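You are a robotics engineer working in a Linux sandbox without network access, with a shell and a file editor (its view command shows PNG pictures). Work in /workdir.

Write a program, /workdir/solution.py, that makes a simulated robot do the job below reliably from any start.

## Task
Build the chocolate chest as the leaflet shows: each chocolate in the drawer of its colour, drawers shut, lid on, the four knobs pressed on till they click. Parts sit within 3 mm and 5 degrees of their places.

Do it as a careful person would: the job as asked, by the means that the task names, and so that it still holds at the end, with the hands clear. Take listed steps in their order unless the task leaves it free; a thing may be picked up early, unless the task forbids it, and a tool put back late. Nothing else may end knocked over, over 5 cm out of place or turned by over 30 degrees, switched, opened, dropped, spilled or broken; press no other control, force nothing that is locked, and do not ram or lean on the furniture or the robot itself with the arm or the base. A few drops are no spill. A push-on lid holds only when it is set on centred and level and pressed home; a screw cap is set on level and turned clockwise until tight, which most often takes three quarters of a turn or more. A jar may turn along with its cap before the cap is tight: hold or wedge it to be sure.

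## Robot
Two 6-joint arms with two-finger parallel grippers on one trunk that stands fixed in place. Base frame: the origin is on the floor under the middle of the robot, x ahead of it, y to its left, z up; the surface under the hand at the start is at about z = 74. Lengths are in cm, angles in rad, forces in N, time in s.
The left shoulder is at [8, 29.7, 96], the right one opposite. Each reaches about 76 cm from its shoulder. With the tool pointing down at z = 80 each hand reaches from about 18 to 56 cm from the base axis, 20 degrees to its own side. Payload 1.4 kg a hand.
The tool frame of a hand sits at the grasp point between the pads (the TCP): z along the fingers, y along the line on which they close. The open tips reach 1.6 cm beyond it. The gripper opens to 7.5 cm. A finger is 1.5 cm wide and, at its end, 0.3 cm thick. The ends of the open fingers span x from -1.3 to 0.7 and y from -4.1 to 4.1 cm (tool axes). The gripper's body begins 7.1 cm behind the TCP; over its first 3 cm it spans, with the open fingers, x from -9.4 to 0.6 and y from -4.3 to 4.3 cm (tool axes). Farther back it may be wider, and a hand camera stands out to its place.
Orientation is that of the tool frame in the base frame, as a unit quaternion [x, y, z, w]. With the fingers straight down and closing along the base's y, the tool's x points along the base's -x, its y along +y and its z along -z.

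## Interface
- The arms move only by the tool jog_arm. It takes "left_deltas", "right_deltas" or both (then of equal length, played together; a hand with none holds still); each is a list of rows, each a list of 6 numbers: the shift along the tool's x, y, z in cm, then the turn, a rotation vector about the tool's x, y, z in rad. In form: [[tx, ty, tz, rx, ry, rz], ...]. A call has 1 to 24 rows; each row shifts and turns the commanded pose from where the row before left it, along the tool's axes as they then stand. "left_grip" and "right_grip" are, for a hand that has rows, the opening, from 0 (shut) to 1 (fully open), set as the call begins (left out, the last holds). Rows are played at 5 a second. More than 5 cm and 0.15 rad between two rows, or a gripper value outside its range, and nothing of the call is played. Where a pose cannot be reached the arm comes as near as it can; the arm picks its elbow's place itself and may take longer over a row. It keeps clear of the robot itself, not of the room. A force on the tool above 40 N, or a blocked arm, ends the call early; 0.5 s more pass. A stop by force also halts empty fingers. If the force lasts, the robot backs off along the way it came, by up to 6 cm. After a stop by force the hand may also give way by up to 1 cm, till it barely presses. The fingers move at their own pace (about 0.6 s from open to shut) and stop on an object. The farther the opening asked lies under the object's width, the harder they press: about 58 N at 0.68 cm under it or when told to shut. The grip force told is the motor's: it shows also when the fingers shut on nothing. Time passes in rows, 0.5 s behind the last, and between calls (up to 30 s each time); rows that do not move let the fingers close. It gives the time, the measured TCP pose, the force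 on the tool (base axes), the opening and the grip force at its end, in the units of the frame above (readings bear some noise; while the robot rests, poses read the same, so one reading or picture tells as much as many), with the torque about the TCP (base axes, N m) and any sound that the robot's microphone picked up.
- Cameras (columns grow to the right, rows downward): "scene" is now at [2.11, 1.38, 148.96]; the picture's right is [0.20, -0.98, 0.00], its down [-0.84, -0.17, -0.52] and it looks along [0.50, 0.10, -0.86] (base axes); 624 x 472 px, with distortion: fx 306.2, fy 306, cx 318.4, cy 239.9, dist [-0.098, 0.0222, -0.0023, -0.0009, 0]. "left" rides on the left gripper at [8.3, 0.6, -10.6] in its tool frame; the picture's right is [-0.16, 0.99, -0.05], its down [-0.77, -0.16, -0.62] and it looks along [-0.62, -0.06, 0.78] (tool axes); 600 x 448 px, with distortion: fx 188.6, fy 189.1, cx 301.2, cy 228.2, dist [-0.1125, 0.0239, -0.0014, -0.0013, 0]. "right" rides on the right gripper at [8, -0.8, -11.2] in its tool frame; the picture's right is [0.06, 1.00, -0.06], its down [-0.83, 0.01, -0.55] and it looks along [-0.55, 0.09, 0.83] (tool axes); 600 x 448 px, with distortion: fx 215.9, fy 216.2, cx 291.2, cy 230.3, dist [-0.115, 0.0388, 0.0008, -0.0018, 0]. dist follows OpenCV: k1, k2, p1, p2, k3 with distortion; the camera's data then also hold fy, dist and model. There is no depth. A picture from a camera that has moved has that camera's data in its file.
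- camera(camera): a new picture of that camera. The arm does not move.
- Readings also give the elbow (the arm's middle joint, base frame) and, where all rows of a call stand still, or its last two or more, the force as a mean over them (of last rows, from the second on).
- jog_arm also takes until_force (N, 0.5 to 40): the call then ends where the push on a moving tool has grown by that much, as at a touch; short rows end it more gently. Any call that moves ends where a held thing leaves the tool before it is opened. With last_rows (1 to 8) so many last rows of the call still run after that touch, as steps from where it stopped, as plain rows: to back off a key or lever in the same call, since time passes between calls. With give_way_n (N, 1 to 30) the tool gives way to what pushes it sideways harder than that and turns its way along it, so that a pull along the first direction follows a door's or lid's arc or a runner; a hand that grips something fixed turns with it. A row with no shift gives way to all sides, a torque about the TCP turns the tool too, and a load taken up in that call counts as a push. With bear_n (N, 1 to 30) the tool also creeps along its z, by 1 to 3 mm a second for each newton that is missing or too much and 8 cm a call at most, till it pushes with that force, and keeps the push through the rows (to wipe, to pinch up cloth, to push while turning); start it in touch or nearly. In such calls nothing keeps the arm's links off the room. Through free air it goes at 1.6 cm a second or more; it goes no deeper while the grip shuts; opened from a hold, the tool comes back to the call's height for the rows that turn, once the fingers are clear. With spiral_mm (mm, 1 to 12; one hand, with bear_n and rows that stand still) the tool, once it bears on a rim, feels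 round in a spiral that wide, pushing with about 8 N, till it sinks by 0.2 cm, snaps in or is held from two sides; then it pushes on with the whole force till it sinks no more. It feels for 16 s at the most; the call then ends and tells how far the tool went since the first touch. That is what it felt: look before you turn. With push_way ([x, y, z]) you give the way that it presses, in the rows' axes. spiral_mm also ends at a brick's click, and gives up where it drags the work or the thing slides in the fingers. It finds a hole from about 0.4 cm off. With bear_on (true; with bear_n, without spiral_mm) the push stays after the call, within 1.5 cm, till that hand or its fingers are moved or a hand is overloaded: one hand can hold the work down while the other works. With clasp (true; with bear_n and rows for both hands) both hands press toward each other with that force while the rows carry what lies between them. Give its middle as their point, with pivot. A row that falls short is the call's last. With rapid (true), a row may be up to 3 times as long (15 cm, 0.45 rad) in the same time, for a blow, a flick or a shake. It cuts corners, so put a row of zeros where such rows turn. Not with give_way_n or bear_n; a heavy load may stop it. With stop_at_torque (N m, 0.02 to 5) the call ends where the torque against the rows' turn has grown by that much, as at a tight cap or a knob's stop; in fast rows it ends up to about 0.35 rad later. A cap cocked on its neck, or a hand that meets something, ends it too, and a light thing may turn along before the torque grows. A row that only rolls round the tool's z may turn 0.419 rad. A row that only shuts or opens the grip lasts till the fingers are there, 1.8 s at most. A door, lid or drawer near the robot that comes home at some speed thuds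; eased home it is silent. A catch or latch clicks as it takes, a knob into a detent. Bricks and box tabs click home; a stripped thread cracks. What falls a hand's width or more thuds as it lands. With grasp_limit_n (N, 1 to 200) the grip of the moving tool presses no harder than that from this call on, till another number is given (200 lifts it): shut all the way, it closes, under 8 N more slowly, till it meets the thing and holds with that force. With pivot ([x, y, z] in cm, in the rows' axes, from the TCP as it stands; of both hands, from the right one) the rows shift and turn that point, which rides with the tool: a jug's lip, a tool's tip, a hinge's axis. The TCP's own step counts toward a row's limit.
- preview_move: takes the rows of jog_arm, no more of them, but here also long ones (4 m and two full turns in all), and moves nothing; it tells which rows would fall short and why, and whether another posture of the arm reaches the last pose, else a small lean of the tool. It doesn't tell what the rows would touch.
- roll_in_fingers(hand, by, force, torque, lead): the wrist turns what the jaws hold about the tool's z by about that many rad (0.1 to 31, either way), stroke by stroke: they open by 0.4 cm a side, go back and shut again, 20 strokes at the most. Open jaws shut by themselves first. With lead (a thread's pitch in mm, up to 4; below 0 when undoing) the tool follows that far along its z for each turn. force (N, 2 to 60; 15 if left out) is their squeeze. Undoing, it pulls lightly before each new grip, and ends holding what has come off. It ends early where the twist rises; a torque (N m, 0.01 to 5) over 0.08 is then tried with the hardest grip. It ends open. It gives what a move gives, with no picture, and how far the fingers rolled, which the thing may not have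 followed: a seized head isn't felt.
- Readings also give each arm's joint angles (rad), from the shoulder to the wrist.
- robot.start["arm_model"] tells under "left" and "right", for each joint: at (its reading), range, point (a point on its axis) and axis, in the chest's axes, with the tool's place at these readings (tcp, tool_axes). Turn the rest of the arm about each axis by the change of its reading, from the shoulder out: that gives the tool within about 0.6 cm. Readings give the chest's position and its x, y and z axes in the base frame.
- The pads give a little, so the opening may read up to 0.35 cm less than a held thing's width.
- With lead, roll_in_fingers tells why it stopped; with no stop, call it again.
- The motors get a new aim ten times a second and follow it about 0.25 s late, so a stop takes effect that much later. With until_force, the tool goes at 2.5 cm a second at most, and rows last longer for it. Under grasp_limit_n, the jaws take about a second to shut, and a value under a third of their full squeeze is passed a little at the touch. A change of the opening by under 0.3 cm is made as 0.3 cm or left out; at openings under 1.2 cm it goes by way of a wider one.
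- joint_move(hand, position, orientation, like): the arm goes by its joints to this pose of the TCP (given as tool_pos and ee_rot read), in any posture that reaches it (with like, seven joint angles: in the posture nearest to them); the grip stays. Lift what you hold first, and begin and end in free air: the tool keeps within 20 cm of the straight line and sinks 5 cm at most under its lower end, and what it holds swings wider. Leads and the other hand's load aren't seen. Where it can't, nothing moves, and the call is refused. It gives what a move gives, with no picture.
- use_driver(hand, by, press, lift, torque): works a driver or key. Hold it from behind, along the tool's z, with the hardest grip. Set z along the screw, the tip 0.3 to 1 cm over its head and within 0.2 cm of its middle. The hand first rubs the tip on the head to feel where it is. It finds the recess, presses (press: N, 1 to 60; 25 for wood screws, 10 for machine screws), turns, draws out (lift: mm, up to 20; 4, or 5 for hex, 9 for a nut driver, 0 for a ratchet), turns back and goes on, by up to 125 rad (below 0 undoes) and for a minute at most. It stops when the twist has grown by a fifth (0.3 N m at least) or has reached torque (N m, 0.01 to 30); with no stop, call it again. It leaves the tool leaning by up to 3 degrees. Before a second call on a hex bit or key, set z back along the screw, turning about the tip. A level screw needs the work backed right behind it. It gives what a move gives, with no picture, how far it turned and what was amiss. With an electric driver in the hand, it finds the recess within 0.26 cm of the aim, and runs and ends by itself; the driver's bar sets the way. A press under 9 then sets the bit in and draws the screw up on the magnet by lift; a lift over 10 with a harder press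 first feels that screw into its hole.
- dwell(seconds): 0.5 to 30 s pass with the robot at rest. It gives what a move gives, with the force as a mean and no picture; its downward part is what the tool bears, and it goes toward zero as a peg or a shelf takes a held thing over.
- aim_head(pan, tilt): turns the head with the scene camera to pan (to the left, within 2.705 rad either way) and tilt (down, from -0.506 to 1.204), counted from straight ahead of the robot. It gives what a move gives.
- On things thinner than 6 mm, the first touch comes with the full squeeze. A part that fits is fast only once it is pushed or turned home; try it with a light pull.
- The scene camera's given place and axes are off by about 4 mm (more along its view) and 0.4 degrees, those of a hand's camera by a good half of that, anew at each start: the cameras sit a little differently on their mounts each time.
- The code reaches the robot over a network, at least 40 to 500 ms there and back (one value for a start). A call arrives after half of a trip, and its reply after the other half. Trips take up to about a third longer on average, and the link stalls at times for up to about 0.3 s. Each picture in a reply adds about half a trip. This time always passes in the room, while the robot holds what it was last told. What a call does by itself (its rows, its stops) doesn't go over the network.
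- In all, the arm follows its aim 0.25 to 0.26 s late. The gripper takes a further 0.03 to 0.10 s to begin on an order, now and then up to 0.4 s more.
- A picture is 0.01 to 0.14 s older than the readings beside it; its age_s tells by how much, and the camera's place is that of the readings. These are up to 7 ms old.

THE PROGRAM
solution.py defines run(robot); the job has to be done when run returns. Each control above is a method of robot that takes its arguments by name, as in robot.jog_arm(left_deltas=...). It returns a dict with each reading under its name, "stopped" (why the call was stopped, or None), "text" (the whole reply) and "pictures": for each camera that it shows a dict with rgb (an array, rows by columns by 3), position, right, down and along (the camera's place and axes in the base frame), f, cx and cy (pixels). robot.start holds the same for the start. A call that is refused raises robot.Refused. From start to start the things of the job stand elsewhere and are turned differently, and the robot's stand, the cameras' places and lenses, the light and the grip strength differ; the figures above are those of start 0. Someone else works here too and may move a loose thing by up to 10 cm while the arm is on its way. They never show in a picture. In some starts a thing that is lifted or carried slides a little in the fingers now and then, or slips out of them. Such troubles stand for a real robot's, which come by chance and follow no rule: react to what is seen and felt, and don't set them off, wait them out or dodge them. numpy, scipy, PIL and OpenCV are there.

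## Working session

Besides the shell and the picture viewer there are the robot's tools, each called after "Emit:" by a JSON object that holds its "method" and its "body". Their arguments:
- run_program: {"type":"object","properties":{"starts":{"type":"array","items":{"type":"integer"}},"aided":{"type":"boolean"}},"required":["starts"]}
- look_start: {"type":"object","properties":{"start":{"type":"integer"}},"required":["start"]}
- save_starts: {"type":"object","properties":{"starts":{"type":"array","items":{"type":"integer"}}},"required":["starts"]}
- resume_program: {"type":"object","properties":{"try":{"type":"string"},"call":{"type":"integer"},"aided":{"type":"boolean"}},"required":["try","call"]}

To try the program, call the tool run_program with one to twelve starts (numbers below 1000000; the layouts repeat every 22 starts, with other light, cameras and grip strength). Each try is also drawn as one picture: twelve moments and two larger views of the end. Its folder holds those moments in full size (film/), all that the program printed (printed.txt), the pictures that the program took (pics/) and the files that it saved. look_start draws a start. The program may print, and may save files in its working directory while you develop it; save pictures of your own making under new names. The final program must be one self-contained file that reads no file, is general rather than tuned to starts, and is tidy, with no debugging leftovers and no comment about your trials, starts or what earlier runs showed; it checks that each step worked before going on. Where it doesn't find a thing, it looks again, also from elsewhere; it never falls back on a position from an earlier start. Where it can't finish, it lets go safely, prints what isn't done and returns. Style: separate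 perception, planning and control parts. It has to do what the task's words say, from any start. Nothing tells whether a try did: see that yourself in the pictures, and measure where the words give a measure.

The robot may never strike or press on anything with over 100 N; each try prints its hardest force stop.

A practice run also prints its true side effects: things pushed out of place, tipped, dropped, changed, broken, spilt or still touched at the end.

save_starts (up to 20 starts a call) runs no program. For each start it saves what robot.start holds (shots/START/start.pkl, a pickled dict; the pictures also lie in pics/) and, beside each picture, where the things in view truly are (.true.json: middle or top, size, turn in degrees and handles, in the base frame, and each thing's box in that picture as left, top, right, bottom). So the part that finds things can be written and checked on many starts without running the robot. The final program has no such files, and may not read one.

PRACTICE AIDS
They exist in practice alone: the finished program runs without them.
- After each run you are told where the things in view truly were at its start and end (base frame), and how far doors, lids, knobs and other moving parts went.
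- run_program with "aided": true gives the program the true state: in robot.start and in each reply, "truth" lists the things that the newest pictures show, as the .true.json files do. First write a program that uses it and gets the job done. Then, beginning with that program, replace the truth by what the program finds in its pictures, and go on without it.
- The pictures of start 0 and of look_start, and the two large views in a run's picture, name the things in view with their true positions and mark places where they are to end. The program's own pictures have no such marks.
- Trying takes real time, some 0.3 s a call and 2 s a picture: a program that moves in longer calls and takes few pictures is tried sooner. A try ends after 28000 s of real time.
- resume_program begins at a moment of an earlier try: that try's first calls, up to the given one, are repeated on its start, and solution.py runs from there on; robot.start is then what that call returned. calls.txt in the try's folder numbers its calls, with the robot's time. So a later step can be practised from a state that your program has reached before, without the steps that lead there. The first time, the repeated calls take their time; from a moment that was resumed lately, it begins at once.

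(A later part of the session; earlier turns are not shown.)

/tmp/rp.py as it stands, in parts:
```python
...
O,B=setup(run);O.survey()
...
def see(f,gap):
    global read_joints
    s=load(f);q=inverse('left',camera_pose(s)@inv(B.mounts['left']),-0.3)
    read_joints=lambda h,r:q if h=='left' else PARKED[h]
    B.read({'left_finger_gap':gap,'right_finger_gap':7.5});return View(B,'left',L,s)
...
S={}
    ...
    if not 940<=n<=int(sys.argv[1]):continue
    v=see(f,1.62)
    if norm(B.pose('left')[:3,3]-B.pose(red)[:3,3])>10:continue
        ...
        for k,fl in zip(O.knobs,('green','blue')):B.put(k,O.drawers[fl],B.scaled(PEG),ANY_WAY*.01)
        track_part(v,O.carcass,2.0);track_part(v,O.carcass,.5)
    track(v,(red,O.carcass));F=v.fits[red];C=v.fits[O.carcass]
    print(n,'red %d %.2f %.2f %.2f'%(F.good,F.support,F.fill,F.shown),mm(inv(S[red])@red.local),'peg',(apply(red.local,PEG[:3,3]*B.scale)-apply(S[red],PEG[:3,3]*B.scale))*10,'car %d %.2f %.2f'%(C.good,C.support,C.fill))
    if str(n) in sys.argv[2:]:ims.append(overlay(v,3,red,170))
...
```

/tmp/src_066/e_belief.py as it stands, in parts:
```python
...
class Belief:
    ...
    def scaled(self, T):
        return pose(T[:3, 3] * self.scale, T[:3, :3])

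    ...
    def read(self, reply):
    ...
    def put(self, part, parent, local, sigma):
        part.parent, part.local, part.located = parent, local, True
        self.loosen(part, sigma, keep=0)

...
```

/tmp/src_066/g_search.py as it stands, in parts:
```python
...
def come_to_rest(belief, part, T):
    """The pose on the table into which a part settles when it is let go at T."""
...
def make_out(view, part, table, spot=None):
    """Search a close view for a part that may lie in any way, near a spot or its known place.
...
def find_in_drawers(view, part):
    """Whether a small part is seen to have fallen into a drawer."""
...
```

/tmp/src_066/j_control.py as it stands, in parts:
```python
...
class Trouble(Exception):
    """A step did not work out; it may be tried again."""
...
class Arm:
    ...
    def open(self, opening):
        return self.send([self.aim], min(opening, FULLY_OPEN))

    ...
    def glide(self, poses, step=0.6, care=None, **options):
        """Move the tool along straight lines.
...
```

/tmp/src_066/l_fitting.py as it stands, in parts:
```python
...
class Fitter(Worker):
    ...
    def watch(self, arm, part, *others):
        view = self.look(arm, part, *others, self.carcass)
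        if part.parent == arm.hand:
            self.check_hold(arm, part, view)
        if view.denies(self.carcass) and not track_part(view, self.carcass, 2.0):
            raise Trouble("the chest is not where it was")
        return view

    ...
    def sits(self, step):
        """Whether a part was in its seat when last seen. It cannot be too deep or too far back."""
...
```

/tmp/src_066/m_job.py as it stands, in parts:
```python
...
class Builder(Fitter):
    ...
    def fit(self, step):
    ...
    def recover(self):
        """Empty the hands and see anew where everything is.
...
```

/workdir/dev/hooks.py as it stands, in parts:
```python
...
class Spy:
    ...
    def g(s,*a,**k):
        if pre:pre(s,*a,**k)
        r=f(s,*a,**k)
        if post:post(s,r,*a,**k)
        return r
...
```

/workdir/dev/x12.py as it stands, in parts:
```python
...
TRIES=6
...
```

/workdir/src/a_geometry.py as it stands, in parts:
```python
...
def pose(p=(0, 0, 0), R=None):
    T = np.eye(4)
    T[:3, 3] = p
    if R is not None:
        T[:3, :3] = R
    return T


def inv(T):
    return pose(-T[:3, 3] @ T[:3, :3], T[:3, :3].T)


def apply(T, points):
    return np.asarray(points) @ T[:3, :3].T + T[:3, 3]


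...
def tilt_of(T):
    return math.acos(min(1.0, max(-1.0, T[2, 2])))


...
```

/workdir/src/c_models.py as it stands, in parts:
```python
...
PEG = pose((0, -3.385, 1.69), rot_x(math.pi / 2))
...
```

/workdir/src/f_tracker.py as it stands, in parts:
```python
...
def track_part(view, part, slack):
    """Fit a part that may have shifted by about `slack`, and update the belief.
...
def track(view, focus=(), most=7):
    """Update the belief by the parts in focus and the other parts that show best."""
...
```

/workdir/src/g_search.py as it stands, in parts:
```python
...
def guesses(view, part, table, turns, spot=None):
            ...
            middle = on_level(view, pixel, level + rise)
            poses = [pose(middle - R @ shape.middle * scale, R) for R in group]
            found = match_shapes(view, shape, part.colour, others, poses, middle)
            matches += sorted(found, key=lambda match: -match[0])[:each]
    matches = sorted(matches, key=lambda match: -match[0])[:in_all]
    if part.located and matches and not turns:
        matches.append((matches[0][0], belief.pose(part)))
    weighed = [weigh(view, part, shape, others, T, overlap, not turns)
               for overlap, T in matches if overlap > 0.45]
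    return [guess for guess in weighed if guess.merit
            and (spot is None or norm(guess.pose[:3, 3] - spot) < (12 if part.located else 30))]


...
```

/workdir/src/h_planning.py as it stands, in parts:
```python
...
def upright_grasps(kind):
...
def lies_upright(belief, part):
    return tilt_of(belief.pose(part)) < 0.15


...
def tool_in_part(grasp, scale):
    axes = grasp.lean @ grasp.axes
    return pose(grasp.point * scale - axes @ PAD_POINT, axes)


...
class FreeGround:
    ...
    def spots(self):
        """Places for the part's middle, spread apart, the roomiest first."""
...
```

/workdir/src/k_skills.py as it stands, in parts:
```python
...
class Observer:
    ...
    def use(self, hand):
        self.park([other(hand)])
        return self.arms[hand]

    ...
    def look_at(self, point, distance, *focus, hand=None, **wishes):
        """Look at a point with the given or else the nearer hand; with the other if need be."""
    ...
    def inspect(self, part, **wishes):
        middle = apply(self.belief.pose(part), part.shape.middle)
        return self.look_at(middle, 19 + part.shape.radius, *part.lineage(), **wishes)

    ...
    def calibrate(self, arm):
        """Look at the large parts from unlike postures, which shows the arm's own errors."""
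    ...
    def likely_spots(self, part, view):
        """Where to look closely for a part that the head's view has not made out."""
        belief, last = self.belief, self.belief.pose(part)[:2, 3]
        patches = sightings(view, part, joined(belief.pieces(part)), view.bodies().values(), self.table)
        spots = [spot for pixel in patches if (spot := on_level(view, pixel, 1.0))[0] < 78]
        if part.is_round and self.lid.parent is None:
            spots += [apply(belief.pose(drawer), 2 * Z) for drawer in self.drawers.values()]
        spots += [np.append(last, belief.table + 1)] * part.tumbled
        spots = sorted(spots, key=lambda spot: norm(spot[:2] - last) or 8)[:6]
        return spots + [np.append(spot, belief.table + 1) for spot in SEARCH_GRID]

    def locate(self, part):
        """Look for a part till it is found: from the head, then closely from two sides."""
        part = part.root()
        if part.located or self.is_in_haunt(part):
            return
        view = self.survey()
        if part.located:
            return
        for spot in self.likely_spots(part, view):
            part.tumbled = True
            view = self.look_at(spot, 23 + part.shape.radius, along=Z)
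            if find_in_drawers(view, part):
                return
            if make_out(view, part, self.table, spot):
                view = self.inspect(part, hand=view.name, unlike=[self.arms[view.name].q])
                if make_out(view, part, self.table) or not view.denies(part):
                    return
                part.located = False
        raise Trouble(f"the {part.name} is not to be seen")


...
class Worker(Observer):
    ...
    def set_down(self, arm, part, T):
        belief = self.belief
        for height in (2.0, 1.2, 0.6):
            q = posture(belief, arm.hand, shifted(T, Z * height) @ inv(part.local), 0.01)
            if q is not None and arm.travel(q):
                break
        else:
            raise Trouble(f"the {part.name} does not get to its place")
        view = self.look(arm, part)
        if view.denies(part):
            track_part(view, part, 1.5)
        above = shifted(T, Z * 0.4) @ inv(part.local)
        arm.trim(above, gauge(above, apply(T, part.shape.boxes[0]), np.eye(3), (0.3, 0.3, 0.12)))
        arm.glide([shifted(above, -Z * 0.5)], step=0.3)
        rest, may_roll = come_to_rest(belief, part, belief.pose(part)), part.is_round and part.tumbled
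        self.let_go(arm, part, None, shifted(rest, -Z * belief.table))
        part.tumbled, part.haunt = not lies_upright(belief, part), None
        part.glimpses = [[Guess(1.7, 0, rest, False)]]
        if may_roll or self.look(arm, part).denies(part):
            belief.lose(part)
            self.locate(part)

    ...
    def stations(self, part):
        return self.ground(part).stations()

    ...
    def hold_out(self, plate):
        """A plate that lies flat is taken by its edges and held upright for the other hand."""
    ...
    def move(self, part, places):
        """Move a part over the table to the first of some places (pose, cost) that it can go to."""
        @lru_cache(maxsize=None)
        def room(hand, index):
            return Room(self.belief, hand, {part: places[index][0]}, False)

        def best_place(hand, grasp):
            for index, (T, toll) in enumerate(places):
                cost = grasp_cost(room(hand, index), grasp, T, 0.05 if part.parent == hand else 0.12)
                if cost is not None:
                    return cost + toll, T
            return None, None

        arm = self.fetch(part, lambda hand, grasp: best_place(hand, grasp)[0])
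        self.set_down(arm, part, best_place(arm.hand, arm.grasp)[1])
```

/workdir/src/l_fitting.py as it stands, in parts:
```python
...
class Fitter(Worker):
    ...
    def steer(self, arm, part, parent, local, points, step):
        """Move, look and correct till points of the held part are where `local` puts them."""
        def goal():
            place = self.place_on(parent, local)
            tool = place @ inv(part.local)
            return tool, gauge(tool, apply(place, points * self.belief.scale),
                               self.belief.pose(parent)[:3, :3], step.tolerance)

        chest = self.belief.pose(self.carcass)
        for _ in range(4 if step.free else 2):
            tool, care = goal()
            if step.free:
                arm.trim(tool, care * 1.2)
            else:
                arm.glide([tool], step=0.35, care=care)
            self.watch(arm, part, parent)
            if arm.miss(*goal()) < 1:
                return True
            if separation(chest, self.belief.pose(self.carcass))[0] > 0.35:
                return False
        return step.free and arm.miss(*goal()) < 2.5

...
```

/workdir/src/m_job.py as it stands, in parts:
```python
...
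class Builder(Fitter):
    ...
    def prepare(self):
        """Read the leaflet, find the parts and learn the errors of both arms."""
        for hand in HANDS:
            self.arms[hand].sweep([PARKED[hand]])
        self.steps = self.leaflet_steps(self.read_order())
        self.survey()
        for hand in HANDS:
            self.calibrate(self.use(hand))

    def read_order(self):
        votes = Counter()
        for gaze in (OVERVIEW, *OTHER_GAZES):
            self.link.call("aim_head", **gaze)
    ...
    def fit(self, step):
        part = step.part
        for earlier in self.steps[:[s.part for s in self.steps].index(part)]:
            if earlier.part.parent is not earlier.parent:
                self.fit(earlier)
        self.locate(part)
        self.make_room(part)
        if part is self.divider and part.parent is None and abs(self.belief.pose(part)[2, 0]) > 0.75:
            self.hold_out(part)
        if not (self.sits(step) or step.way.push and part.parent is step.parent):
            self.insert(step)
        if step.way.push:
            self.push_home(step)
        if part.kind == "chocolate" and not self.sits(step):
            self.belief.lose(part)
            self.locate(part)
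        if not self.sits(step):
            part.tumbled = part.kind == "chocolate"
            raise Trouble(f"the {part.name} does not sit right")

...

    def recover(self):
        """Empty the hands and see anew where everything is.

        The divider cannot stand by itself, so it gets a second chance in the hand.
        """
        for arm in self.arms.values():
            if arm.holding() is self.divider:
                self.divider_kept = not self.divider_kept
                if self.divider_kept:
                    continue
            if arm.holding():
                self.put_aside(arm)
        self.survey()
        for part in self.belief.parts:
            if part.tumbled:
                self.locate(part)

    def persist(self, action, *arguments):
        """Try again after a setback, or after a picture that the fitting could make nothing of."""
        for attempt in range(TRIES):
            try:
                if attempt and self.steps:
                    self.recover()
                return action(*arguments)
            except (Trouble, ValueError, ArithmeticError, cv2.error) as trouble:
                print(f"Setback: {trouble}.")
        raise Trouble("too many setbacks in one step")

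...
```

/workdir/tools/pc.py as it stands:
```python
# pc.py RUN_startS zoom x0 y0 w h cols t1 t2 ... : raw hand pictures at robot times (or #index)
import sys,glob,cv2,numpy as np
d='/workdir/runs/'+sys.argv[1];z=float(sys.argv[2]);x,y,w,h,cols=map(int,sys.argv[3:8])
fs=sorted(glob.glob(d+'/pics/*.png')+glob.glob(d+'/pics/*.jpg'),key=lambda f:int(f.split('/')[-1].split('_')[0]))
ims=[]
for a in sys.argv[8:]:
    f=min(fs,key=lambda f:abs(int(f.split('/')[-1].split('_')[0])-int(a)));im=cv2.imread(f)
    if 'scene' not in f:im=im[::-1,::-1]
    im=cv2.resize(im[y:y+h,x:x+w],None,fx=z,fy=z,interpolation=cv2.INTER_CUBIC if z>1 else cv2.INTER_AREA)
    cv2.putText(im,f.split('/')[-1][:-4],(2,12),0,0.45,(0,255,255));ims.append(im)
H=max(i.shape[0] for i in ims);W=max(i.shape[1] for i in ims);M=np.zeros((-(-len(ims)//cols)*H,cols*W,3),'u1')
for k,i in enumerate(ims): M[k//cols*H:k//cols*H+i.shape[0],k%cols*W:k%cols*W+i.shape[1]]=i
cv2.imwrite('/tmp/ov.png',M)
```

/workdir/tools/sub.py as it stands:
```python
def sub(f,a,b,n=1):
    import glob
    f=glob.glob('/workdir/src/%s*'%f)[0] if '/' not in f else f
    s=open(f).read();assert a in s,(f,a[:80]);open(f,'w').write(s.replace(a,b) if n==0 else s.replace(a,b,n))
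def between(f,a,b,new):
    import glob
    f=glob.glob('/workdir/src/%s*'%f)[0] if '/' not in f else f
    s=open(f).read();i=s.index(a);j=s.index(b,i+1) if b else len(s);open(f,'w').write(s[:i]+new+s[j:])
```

View /tmp/ov.png

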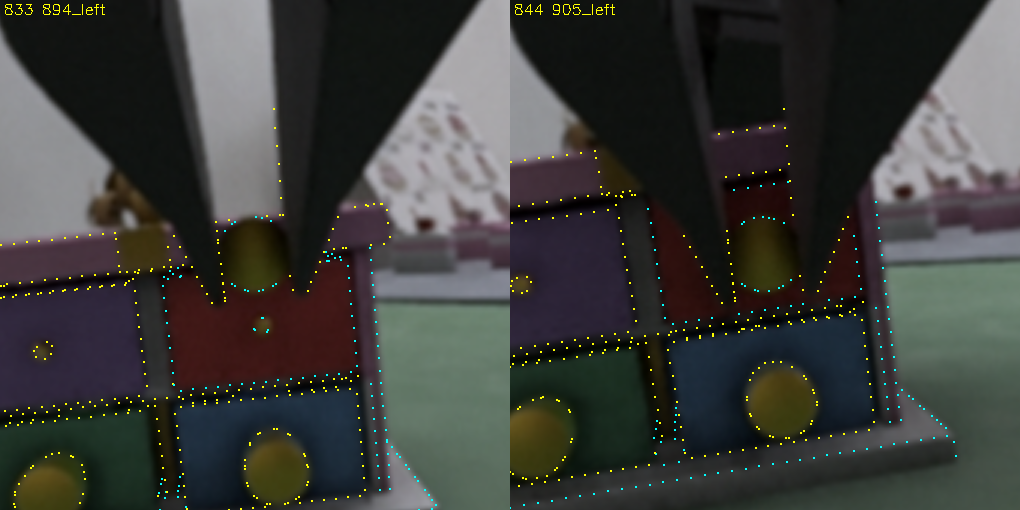

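```bash
cd /workdir; python3 - <<'EOF'
s=open('/tmp/rp.py').read()
s=s.replace("        track_part(v,O.carcass,2.0)","""        K=O.knobs[2];g=[g for g in upright_grasps('knob') if g.pitch==int(os.environ.get('P',-40))][0]
        B.put(K,'left',inv(tool_in_part(g,B.scale)),np.array([.2,.03,.2,.02,.03,.02]));track_part(v,K,.5)
        track_part(v,O.carcass,2.0)""").replace("track(v,(red,O.carcass))","track(v,(K,red,O.carcass))").replace("see(f,1.62)","see(f,1.48)")
s=s.replace("C.support,C.fill))","C.support,C.fill),'knob %.2f'%v.fits[K].support,(inv(B.pose(O.carcass)@S[red]@B.scaled(PEG))@B.pose(K))[:3,3]*10,K.local[:3,3]*10)")
open('/tmp/rp.py','w').write(s)
EOF
grep -h "PICK knob left" runs/06[79]*/log.txt | awk '{print $9}' | sort | uniq -c; python3 /tmp/rp.py 1030 940 968; python3 tools/pc.py 068_start417 2 230 150 150 140 4 900 908 921 927 929 934 1107 1110
```

```text
      1 1.57]
     39 1.65]
0.9176812274243871  [1.  1.  1.1]
940 red 1 0.62 0.93 0.83 [ 0.1 -0.1  0.1  0.   0.  -0. ] peg [ 0.1 -0.1  0. ] car 1 0.68 0.80 knob 0.90 [-5.1 20.7 20.5] [-8.4 -0.4 18.4]
950 red 1 0.78 0.90 0.49 [ 0.1 -0.1  0.3  0.   0.  -0. ] peg [ 0.1 -0.1  0.3] car 1 0.65 0.78 knob 1.00 [-0.2  2.  15.7] [-7.9 -0.4 18. ]
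956 red 1 0.69 0.89 0.50 [ 0.1 -0.1  0.4 -0.1  0.  -0. ] peg [ 0.1 -0.1  0.5] car 1 0.69 0.76 knob 1.00 [-0.9  3.1 14.4] [-7.7 -0.4 17.8]
961 red 1 0.68 0.91 0.46 [ 0.1 -0.1  0.4 -0.2  0.  -0. ] peg [ 0.1 -0.   0.6] car 1 0.72 0.76 knob 1.00 [-1.   1.6 16.5] [-7.6 -0.4 17.7]
966 red 1 0.80 0.91 0.49 [ 0.1 -0.1  0.4 -0.3  0.   0. ] peg [ 0.1 -0.   0.6] car 1 0.72 0.77 knob 1.00 [-0.9  2.5 15.7] [-7.4 -0.4 17.6]
968 red 1 0.76 0.86 0.54 [ 0.2 -0.2  0.4 -0.4  0.1  0. ] peg [ 0.2 -0.1  0.6] car 1 0.74 0.79 knob 0.97 [-0.3  2.   6.8] [-7.2 -0.4 17.3]
977 red 1 0.72 0.90 0.52 [ 0.2 -0.2  0.4 -0.5  0.1  0. ] peg [ 0.2 -0.1  0.7] car 1 0.71 0.79 knob 1.00 [-0.1  3.1 14.1] [-7.1 -0.4 17.2]
979 red 1 0.69 0.92 0.73 [ 0.2 -0.2  0.4 -0.5  0.1  0. ] peg [ 0.3 -0.1  0.7] car 1 0.67 0.79 knob 0.71 [-2.1 20.3 25.2] [-7.  -0.4 17.1]
987 red 1 0.62 0.87 0.50 [ 0.3 -0.2  0.5 -0.5  0.1  0. ] peg [ 0.3 -0.1  0.7] car 1 0.71 0.79 knob 1.00 [ 1.   3.2 16.7] [-6.9 -0.4 16.9]
991 red 1 0.59 0.91 0.49 [ 0.3 -0.3  0.5 -0.5  0.1  0. ] peg [ 0.3 -0.1  0.8] car 1 0.70 0.76 knob 1.00 [-0.7  3.  16.7] [-6.9 -0.4 17. ]
993 red 1 0.52 0.91 0.54 [ 0.3 -0.3  0.5 -0.5  0.1  0.1] peg [ 0.4 -0.2  0.8] car 1 0.75 0.76 knob 1.00 [-0.5  3.6  7.3] [-6.8 -0.4 16.9]
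1003 red 1 0.71 0.88 0.53 [ 0.3 -0.3  0.5 -0.5  0.1  0.1] peg [ 0.4 -0.2  0.8] car 1 0.71 0.81 knob 0.97 [-0.7  4.8 12.8] [-6.8 -0.4 16.9]
1005 red 1 0.60 0.92 0.77 [ 0.4 -0.3  0.5 -0.5  0.1  0.1] peg [ 0.4 -0.2  0.8] car 1 0.68 0.80 knob 1.00 [-1.7 23.3 23.8] [-6.8 -0.4 16.9]
1013 red 1 0.67 0.85 0.46 [ 0.4 -0.3  0.5 -0.5  0.1  0.1] peg [ 0.4 -0.2  0.8] car 1 0.71 0.79 knob 1.00 [-0.3  2.4 17.6] [-6.8 -0.4 16.9]
1018 red 1 0.63 0.84 0.41 [ 0.4 -0.4  0.5 -0.5  0.1  0.1] peg [ 0.4 -0.2  0.8] car 1 0.72 0.77 knob 1.00 [-0.9  1.5 18.8] [-6.7 -0.4 16.9]
1023 red 1 0.75 0.80 0.47 [ 0.4 -0.4  0.6 -0.5  0.1  0.1] peg [ 0.4 -0.2  0.8] car 1 0.75 0.79 knob 1.00 [-0.9  3.1 17.4] [-6.7 -0.4 16.8]
1027 red 1 0.69 0.89 0.45 [ 0.4 -0.4  0.6 -0.5  0.1  0.1] peg [ 0.5 -0.2  0.8] car 1 0.73 0.77 knob 1.00 [-1.6  1.9 18.1] [-6.7 -0.4 16.8]
1029 red 1 0.62 0.87 0.52 [ 0.4 -0.4  0.6 -0.5  0.1  0.1] peg [ 0.5 -0.3  0.9] car 1 0.68 0.75 knob 1.00 [-1.1  2.6  8.6] [-6.6 -0.4 16.7]
```

View /tmp/ov.png

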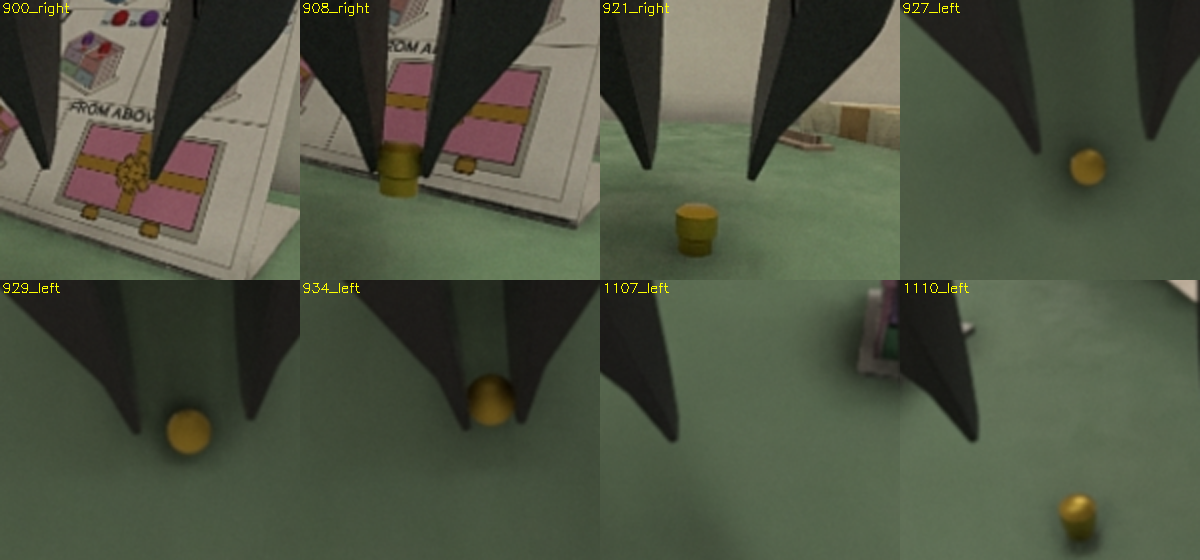

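```bash
cd /workdir; python3 - <<'EOF'
exec(open('/workdir/tools/sub.py').read())
sub('l','''                arm.glide([tool], step=0.35, care=care)
            self.watch(arm, part, parent)
''','''                arm.glide([tool], step=0.35, care=care)
            self.watch(arm, part, self.carcass if part.kind == "knob" else parent)
''')
sub('m','''            if earlier.part.parent is not earlier.parent:
                self.fit(earlier)
''','''            if not self.sits(earlier):
                self.fit(earlier)
''')
sub('m','''            self.calibrate(self.use(hand))
''','''            self.calibrate(self.use(hand))
        for part in self.belief.parts:
            with suppress(Trouble):
                self.locate(part, untouched=True)
''')
sub('k','''    def locate(self, part):''','''    def locate(self, part, untouched=False):''')
sub('k','''            part.tumbled = True
            view = self.look_at(spot, 23 + part.shape.radius, along=Z)
            if find_in_drawers(view, part):
                return
            if make_out(view, part, self.table, spot):
                view = self.inspect(part, hand=view.name, unlike=[self.arms[view.name].q])
''','''            part.tumbled = not untouched
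            view = self.look_at(spot, 23 + part.shape.radius, along=Z)
            if part.tumbled and find_in_drawers(view, part):
                return
            if make_out(view, part, self.table, spot):
                mouth = self.belief.pose(part)[:3, 2] if part.kind == "drawer" else None
                view = self.inspect(part, hand=view.name, unlike=[self.arms[view.name].q], along=mouth)
''')
sub('k','''        if part.is_round and self.lid.parent is None:
            spots += [apply(belief.pose(drawer), 2 * Z) for drawer in self.drawers.values()]
        spots += [np.append(last, belief.table + 1)] * part.tumbled
''','''        if part.is_round and part.tumbled and self.lid.parent is None:
            spots += [apply(belief.pose(drawer), 2 * Z) for drawer in self.drawers.values()]
        behind_chest = belief.pose(self.carcass)[:2, 3] + (9, 0)
        spots.append(np.append(last if part.tumbled else behind_chest, belief.table + 1))
''')
sub('k','''        rest, may_roll = come_to_rest(belief, part, belief.pose(part)), part.is_round and part.tumbled
''','''        rest = come_to_rest(belief, part, belief.pose(part))
        unsure = part.tumbled and (part.is_round or part.kind == "drawer" and tilt_of(rest) < 0.15)
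''')
sub('k','if may_roll or self.look','if unsure or self.look')
sub('m','''            self.hold_out(part)
''','''            self.hold_out(part)
        if part.kind == "drawer" and part.parent is None:
            self.stand_up(part)
''')
sub('k','''        self.set_down(arm, part, best_place(arm.hand, arm.grasp)[1])''','''        self.set_down(arm, part, best_place(arm.hand, arm.grasp)[1])

    def stand_up(self, drawer):
        """A fallen drawer may hide its open side, so it has to be seen upright before it is used."""
        if not lies_upright(self.belief, drawer):
            self.move(drawer, [place for place in self.stations(drawer) if tilt_of(place[0]) < 0.15])
        if not lies_upright(self.belief, drawer):
            raise Trouble(f"the {drawer.name} does not stand upright")''')
sub('m','''                if attempt and self.steps:
                    self.recover()
''','''                if self.steps:
                    self.take_stock()
''')
sub('m','for attempt in range(TRIES):','for _ in range(TRIES):')
sub('m','def recover(self):','def take_stock(self):')
sub('g','if overlap > 0.45]','if overlap > (0.33 if view.name == "scene" and part.kind == "knob" else 0.45)]')
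EOF
grep -n "recover" dev/*.py src/*.py | cut -c1-120; python3 /tmp/sv2.py | grep -v start48; cat dev/x12.py | cut -c1-200; cat dev/x11.py | cut -c1-200
```

```text
64
044_start23 1 ['miss red chocolate']
044_start24 2 ['miss knob']
045_start23 1 ['miss red chocolate']
046_start45 1 ['miss red chocolate']
046_start46 2 ['miss knob']
051_start45 1 ['miss red chocolate']
052_start45 1 ['miss red chocolate']
KINDS=('divider',)
_gtc=Fitter.go_to_chest;DROPPED=set()
def go_to_chest(s,arm,tool,opening=None):
    p=arm.holding()
    if p and p.kind in KINDS and p not in DROPPED:
        DROPPED.add(p);rng=np.random.default_rng(int(SPY.clock*100));sweep=Arm.sweep
        def sw(a,postures,opening=None,step=3.2):
            aims=[]
            for q in postures:aims+=a.steps(aims[-1] if aims else a.aim,q,step)
            n=max(1,int(rng.uniform(.1,.95)*len(aims)));a.send(aims[:n]);a.send((aims[n:]+aims[-1:])[:1],max(a.gap,0)+1.3)
            log('DROP',p.name,where(s.belief,p));s.belief.lose(p);raise Trouble('dropped '+p.name)
        Arm.sweep=sw
        try:s.go(arm,tool,opening)
        finally:Arm.sweep=sweep
    return _gtc(s,arm,tool,opening)
Fitter.go_to_chest=go_to_chest
def experiment(job,name):
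    if name is None:
        job.persist(job.prepare);log(job.belief.scale,job.belief.table);checkpoint(job,'-1')
    try:
        for n,step in [(0,job.steps[0])]:
            try:job.persist(job.fit,step)
            except Trouble:
                if not step.part.is_round:raise
                print('SKIP',step.part.name);job.clear_hands();step.part.tumbled=False
            checkpoint(job,str(n))
        print('DONE')
    except Trouble as t:print(t)
    job.clear_hands()
TRIES=6
_print=(lambda f:lambda *a,**k:f(*a,**k) if 'file' in k or str(a[0]).startswith(('cpu','Trace')) else None)(_print)
KINDS=('drawer','chocolate','shelf','lid','knob')
_gtc=Fitter.go_to_chest;DROPPED=set()
def go_to_chest(s,arm,tool,opening=None):
    p=arm.holding()
    if p and p.kind in KINDS and p not in DROPPED:
        DROPPED.add(p);rng=np.random.default_rng(int(SPY.clock*100));sweep=Arm.sweep
        def sw(a,postures,opening=None,step=3.2):
            aims=[]
            for q in postures:aims+=a.steps(aims[-1] if aims else a.aim,q,step)
            n=max(1,int(rng.uniform(.1,.95)*len(aims)));a.send(aims[:n]);a.send((aims[n:]+aims[-1:])[:1],max(a.gap,0)+1.3)
            log('DROP',p.name,where(s.belief,p));s.belief.lose(p);raise Trouble('dropped '+p.name)
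        Arm.sweep=sw
        try:s.go(arm,tool,opening)
        finally:Arm.sweep=sweep
    return _gtc(s,arm,tool,opening)
Fitter.go_to_chest=go_to_chest
def experiment(job,name):
    if name is None:
        job.persist(job.prepare);log(job.belief.scale,job.belief.table);checkpoint(job,'-1')
    try:
        for n,step in list(enumerate(job.steps))[int(name)+1 if name else 0:]:
            try:job.persist(job.fit,step)
            except Trouble:
                if not step.part.is_round:raise
                print('SKIP',step.part.name);job.clear_hands();step.part.tumbled=False
            checkpoint(job,str(n))
        job.persist(job.check_front);[true_seat(job,s) for s in job.steps];print('DONE')
    except Trouble as t:print(t)
    job.clear_hands()
TRIES=4
_print=(lambda f:lambda *a,**k:f(*a,**k) if 'file' in k or str(a[0]).startswith(('cpu','Trace')) else None)(_print)
```

```bash
cd /workdir && ls && ls src dev tools && wc -l src/*.py && cat dev/x3.py dev/x11.py && cat tools/build.sh
```

```text
__pycache__
ck
dev
pics
runs
shots
solution.py
src
start0
tmp
tools
dev:
aid.py
armerr.py
ba.py
base0.py
best.py
cols.py
cols2.py
e1.py
e2.py
e3.py
e4.py
e5.py
fine.py
fing.py
fitlib.py
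hooks.py
kin0.py
leaf.py
lib.py
lib2.py
pmodels.py
replay.py
t1.py
t2.py
tsurvey.py
x1.py
x10.py
x11.py
x12.py
x13.py
x14.py
x15.py
x16.py
x2.py
x3.py
x4.py
x5.py
x6.py
x7.py
x8.py
x9.py

src:
a_geometry.py
b_solids.py
c_models.py
d_picture.py
e_belief.py
f_tracker.py
g_search.py
h_planning.py
i_ways.py
j_control.py
k_skills.py
l_fitting.py
m_job.py

tools:
build.sh
cat.py
crop.py
dr.py
dr.sh
lay.py
lg.sh
lint.py
mont.py
ov.py
pc.py
st.py
sub.py
sum.py
   217 src/a_geometry.py
    98 src/b_solids.py
   132 src/c_models.py
   258 src/d_picture.py
   222 src/e_belief.py
   301 src/f_tracker.py
   338 src/g_search.py
   463 src/h_planning.py
   126 src/i_ways.py
   260 src/j_control.py
   420 src/k_skills.py
   176 src/l_fitting.py
   156 src/m_job.py
  3167 total
def experiment(job,name):
    if name is None:
        job.persist(job.prepare);log(job.belief.scale,job.belief.table);checkpoint(job,'-1')
    try:
        for n,step in list(enumerate(job.steps))[int(name)+1 if name else 0:]:
            job.persist(job.fit,step);checkpoint(job,str(n))
        job.persist(job.check_front);[true_seat(job,s) for s in job.steps];print('DONE')
    except Trouble as t:print(t)
    job.clear_hands()
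TRIES=5
KINDS=('drawer','chocolate','shelf','lid','knob')
_gtc=Fitter.go_to_chest;DROPPED=set()
def go_to_chest(s,arm,tool,opening=None):
    p=arm.holding()
    if p and p.kind in KINDS and p not in DROPPED:
        DROPPED.add(p);rng=np.random.default_rng(int(SPY.clock*100));sweep=Arm.sweep
        def sw(a,postures,opening=None,step=3.2):
            aims=[]
            for q in postures:aims+=a.steps(aims[-1] if aims else a.aim,q,step)
            n=max(1,int(rng.uniform(.1,.95)*len(aims)));a.send(aims[:n]);a.send((aims[n:]+aims[-1:])[:1],max(a.gap,0)+1.3)
            log('DROP',p.name,where(s.belief,p));s.belief.lose(p);raise Trouble('dropped '+p.name)
        Arm.sweep=sw
        try:s.go(arm,tool,opening)
        finally:Arm.sweep=sweep
    return _gtc(s,arm,tool,opening)
Fitter.go_to_chest=go_to_chest
def experiment(job,name):
    if name is None:
        job.persist(job.prepare);log(job.belief.scale,job.belief.table);checkpoint(job,'-1')
    try:
        for n,step in list(enumerate(job.steps))[int(name)+1 if name else 0:]:
            try:job.persist(job.fit,step)
            except Trouble:
                if not step.part.is_round:raise
                print('SKIP',step.part.name);job.clear_hands();step.part.tumbled=False
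            checkpoint(job,str(n))
        job.persist(job.check_front);[true_seat(job,s) for s in job.steps];print('DONE')
    except Trouble as t:print(t)
    job.clear_hands()
TRIES=4
_print=(lambda f:lambda *a,**k:f(*a,**k) if 'file' in k or str(a[0]).startswith(('cpu','Trace')) else None)(_print)
#!/bin/sh
cd /workdir; mkdir -p ck
if [ -n "$1" ]; then (echo 'import os;os.environ["OPENBLAS_NUM_THREADS"]="1"'; cat src/*.py dev/aid.py dev/hooks.py dev/$1.py) > solution.py; else cat src/*.py > solution.py; fi
python3 -m py_compile solution.py && wc -l solution.py
```

```bash
cd /workdir && cat src/m_job.py
```

```text
# =============================================================================
# The job
# =============================================================================

Step = namedtuple("Step", "part parent seat way")
TRIES = 10
OTHER_GAZES = (dict(pan=0.15, tilt=0.65), dict(pan=0.6, tilt=0.8), dict(pan=-0.25, tilt=0.8))


class Builder(Fitter):
    def __init__(self, robot):
        super().__init__(robot)
        self.steps, self.divider_kept = [], False

    def prepare(self):
        """Read the leaflet, find the parts and learn the errors of both arms."""
        for hand in HANDS:
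            self.arms[hand].sweep([PARKED[hand]])
        self.steps = self.leaflet_steps(self.read_order())
        self.survey()
        for hand in HANDS:
            self.calibrate(self.use(hand))
        for part in self.belief.parts:
            with suppress(Trouble):
                self.locate(part, untouched=True)

    def read_order(self):
        votes = Counter()
        for gaze in (OVERVIEW, *OTHER_GAZES):
            self.link.call("aim_head", **gaze)
            votes.update(read_leaflet(self.view("scene")))
            (order, best), (_, second) = votes.most_common(2)
            if best > 1.15 * second:
                self.link.call("aim_head", **OVERVIEW)
                return order
        raise Trouble("the leaflet cannot be read")

    def leaflet_steps(self, order):
        """What the leaflet shows, in its order; `order` gives each bay's colour."""
        def frame_step(part):
            return Step(part, self.carcass, SEATS[part.kind], WAYS_IN[part.kind])

        def row_steps(bays, way):
            drawers = [Step(self.drawers[order[bay]], self.carcass, BAYS[bay], way) for bay in bays]
            return drawers + [Step(self.chocolates[order[bay]], self.drawers[order[bay]], CUP,
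                                   WAYS_IN["chocolate"]) for bay in bays]

        return [frame_step(self.divider), *row_steps((1, 0), WAYS_IN["lower drawer"]),
                frame_step(self.shelf), *row_steps((3, 2), WAYS_IN["upper drawer"]),
                frame_step(self.lid),
                *(Step(knob, self.drawers[order[bay]], PEG, WAYS_IN["knob"])
                  for knob, bay in zip(self.knobs, (1, 0, 3, 2)))]

    def make_room(self, wanted):
        """Have the chest stand at its building place, with nothing but `wanted` near its front."""
        belief, chest = self.belief, self.carcass
        self.locate(chest)
        if self.home is None:
            self.home = plan_home(belief, chest, self.table)
        self.home[2, 3] = belief.table
        astray = (np.array(separation(belief.pose(chest), self.home)) > (2.5, 0.2)).any()
        astray &= self.lid.parent is not chest
        place, margin = (self.home, 2.0) if astray else (belief.pose(chest), 1.0)
        for part in in_the_way(belief, chest, place, margin):
            if part is not self.stand and (astray or part is not wanted):
                self.move(part, self.stations(part))
        if astray:
            self.move(chest, [(self.home, 0)])

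    def fit(self, step):
        part = step.part
        for earlier in self.steps[:[s.part for s in self.steps].index(part)]:
            if not self.sits(earlier):
                self.fit(earlier)
        self.locate(part)
        self.make_room(part)
        if part is self.divider and part.parent is None and abs(self.belief.pose(part)[2, 0]) > 0.75:
            self.hold_out(part)
        if part.kind == "drawer" and part.parent is None:
            self.stand_up(part)
        if not (self.sits(step) or step.way.push and part.parent is step.parent):
            self.insert(step)
        if step.way.push:
            self.push_home(step)
        if part.kind == "chocolate" and not self.sits(step):
            self.belief.lose(part)
            self.locate(part)
        if not self.sits(step):
            part.tumbled = part.kind == "chocolate"
            raise Trouble(f"the {part.name} does not sit right")

    def check_front(self):
        """Look at the finished chest, and put right what has moved."""
        arm, chest = self.use("left"), self.carcass
        lookout = pose((0, -8.5, 10.5), tool_axes(QUARTER, rad(35)))
        self.go_to_chest(arm, self.belief.pose(chest) @ lookout, FULLY_OPEN)
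        self.watch(arm, self.lid, *self.drawers.values())
        for step in self.steps:
            if step.part.kind in ("drawer", "lid") and not self.sits(step):
                self.fit(step)

    def take_stock(self):
        """Empty the hands and see anew where everything is.

        The divider cannot stand by itself, so it gets a second chance in the hand.
        """
        for arm in self.arms.values():
            if arm.holding() is self.divider:
                self.divider_kept = not self.divider_kept
                if self.divider_kept:
                    continue
            if arm.holding():
                self.put_aside(arm)
        self.survey()
        for part in self.belief.parts:
            if part.tumbled:
                self.locate(part)

    def persist(self, action, *arguments):
        """Try again after a setback, or after a picture that the fitting could make nothing of."""
        for _ in range(TRIES):
            try:
                if self.steps:
                    self.take_stock()
                return action(*arguments)
            except (Trouble, ValueError, ArithmeticError, cv2.error) as trouble:
                print(f"Setback: {trouble}.")
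        raise Trouble("too many setbacks in one step")

    def build(self):
        self.persist(self.prepare)
        for step in self.steps:
            self.persist(self.fit, step)
        self.persist(self.check_front)

    def clear_hands(self):
        for arm in self.arms.values():
            with suppress(Trouble):
                if arm.holding():
                    self.put_aside(arm)
        with suppress(Trouble):
            self.park()


def run(robot):
    builder = Builder(robot)
    try:
        builder.build()
        print("The chest is built.")
    except Trouble as trouble:
        missing = [step.part.name for step in builder.steps if not builder.sits(step)]
        print(f"Stopped: {trouble}. Not done: {', '.join(missing) or 'the checks'}.")
    finally:
        builder.clear_hands()
```

```bash
cd /workdir && cp -r src /tmp/src_070 && tools/build.sh x3
```

```text
3340 solution.py
```

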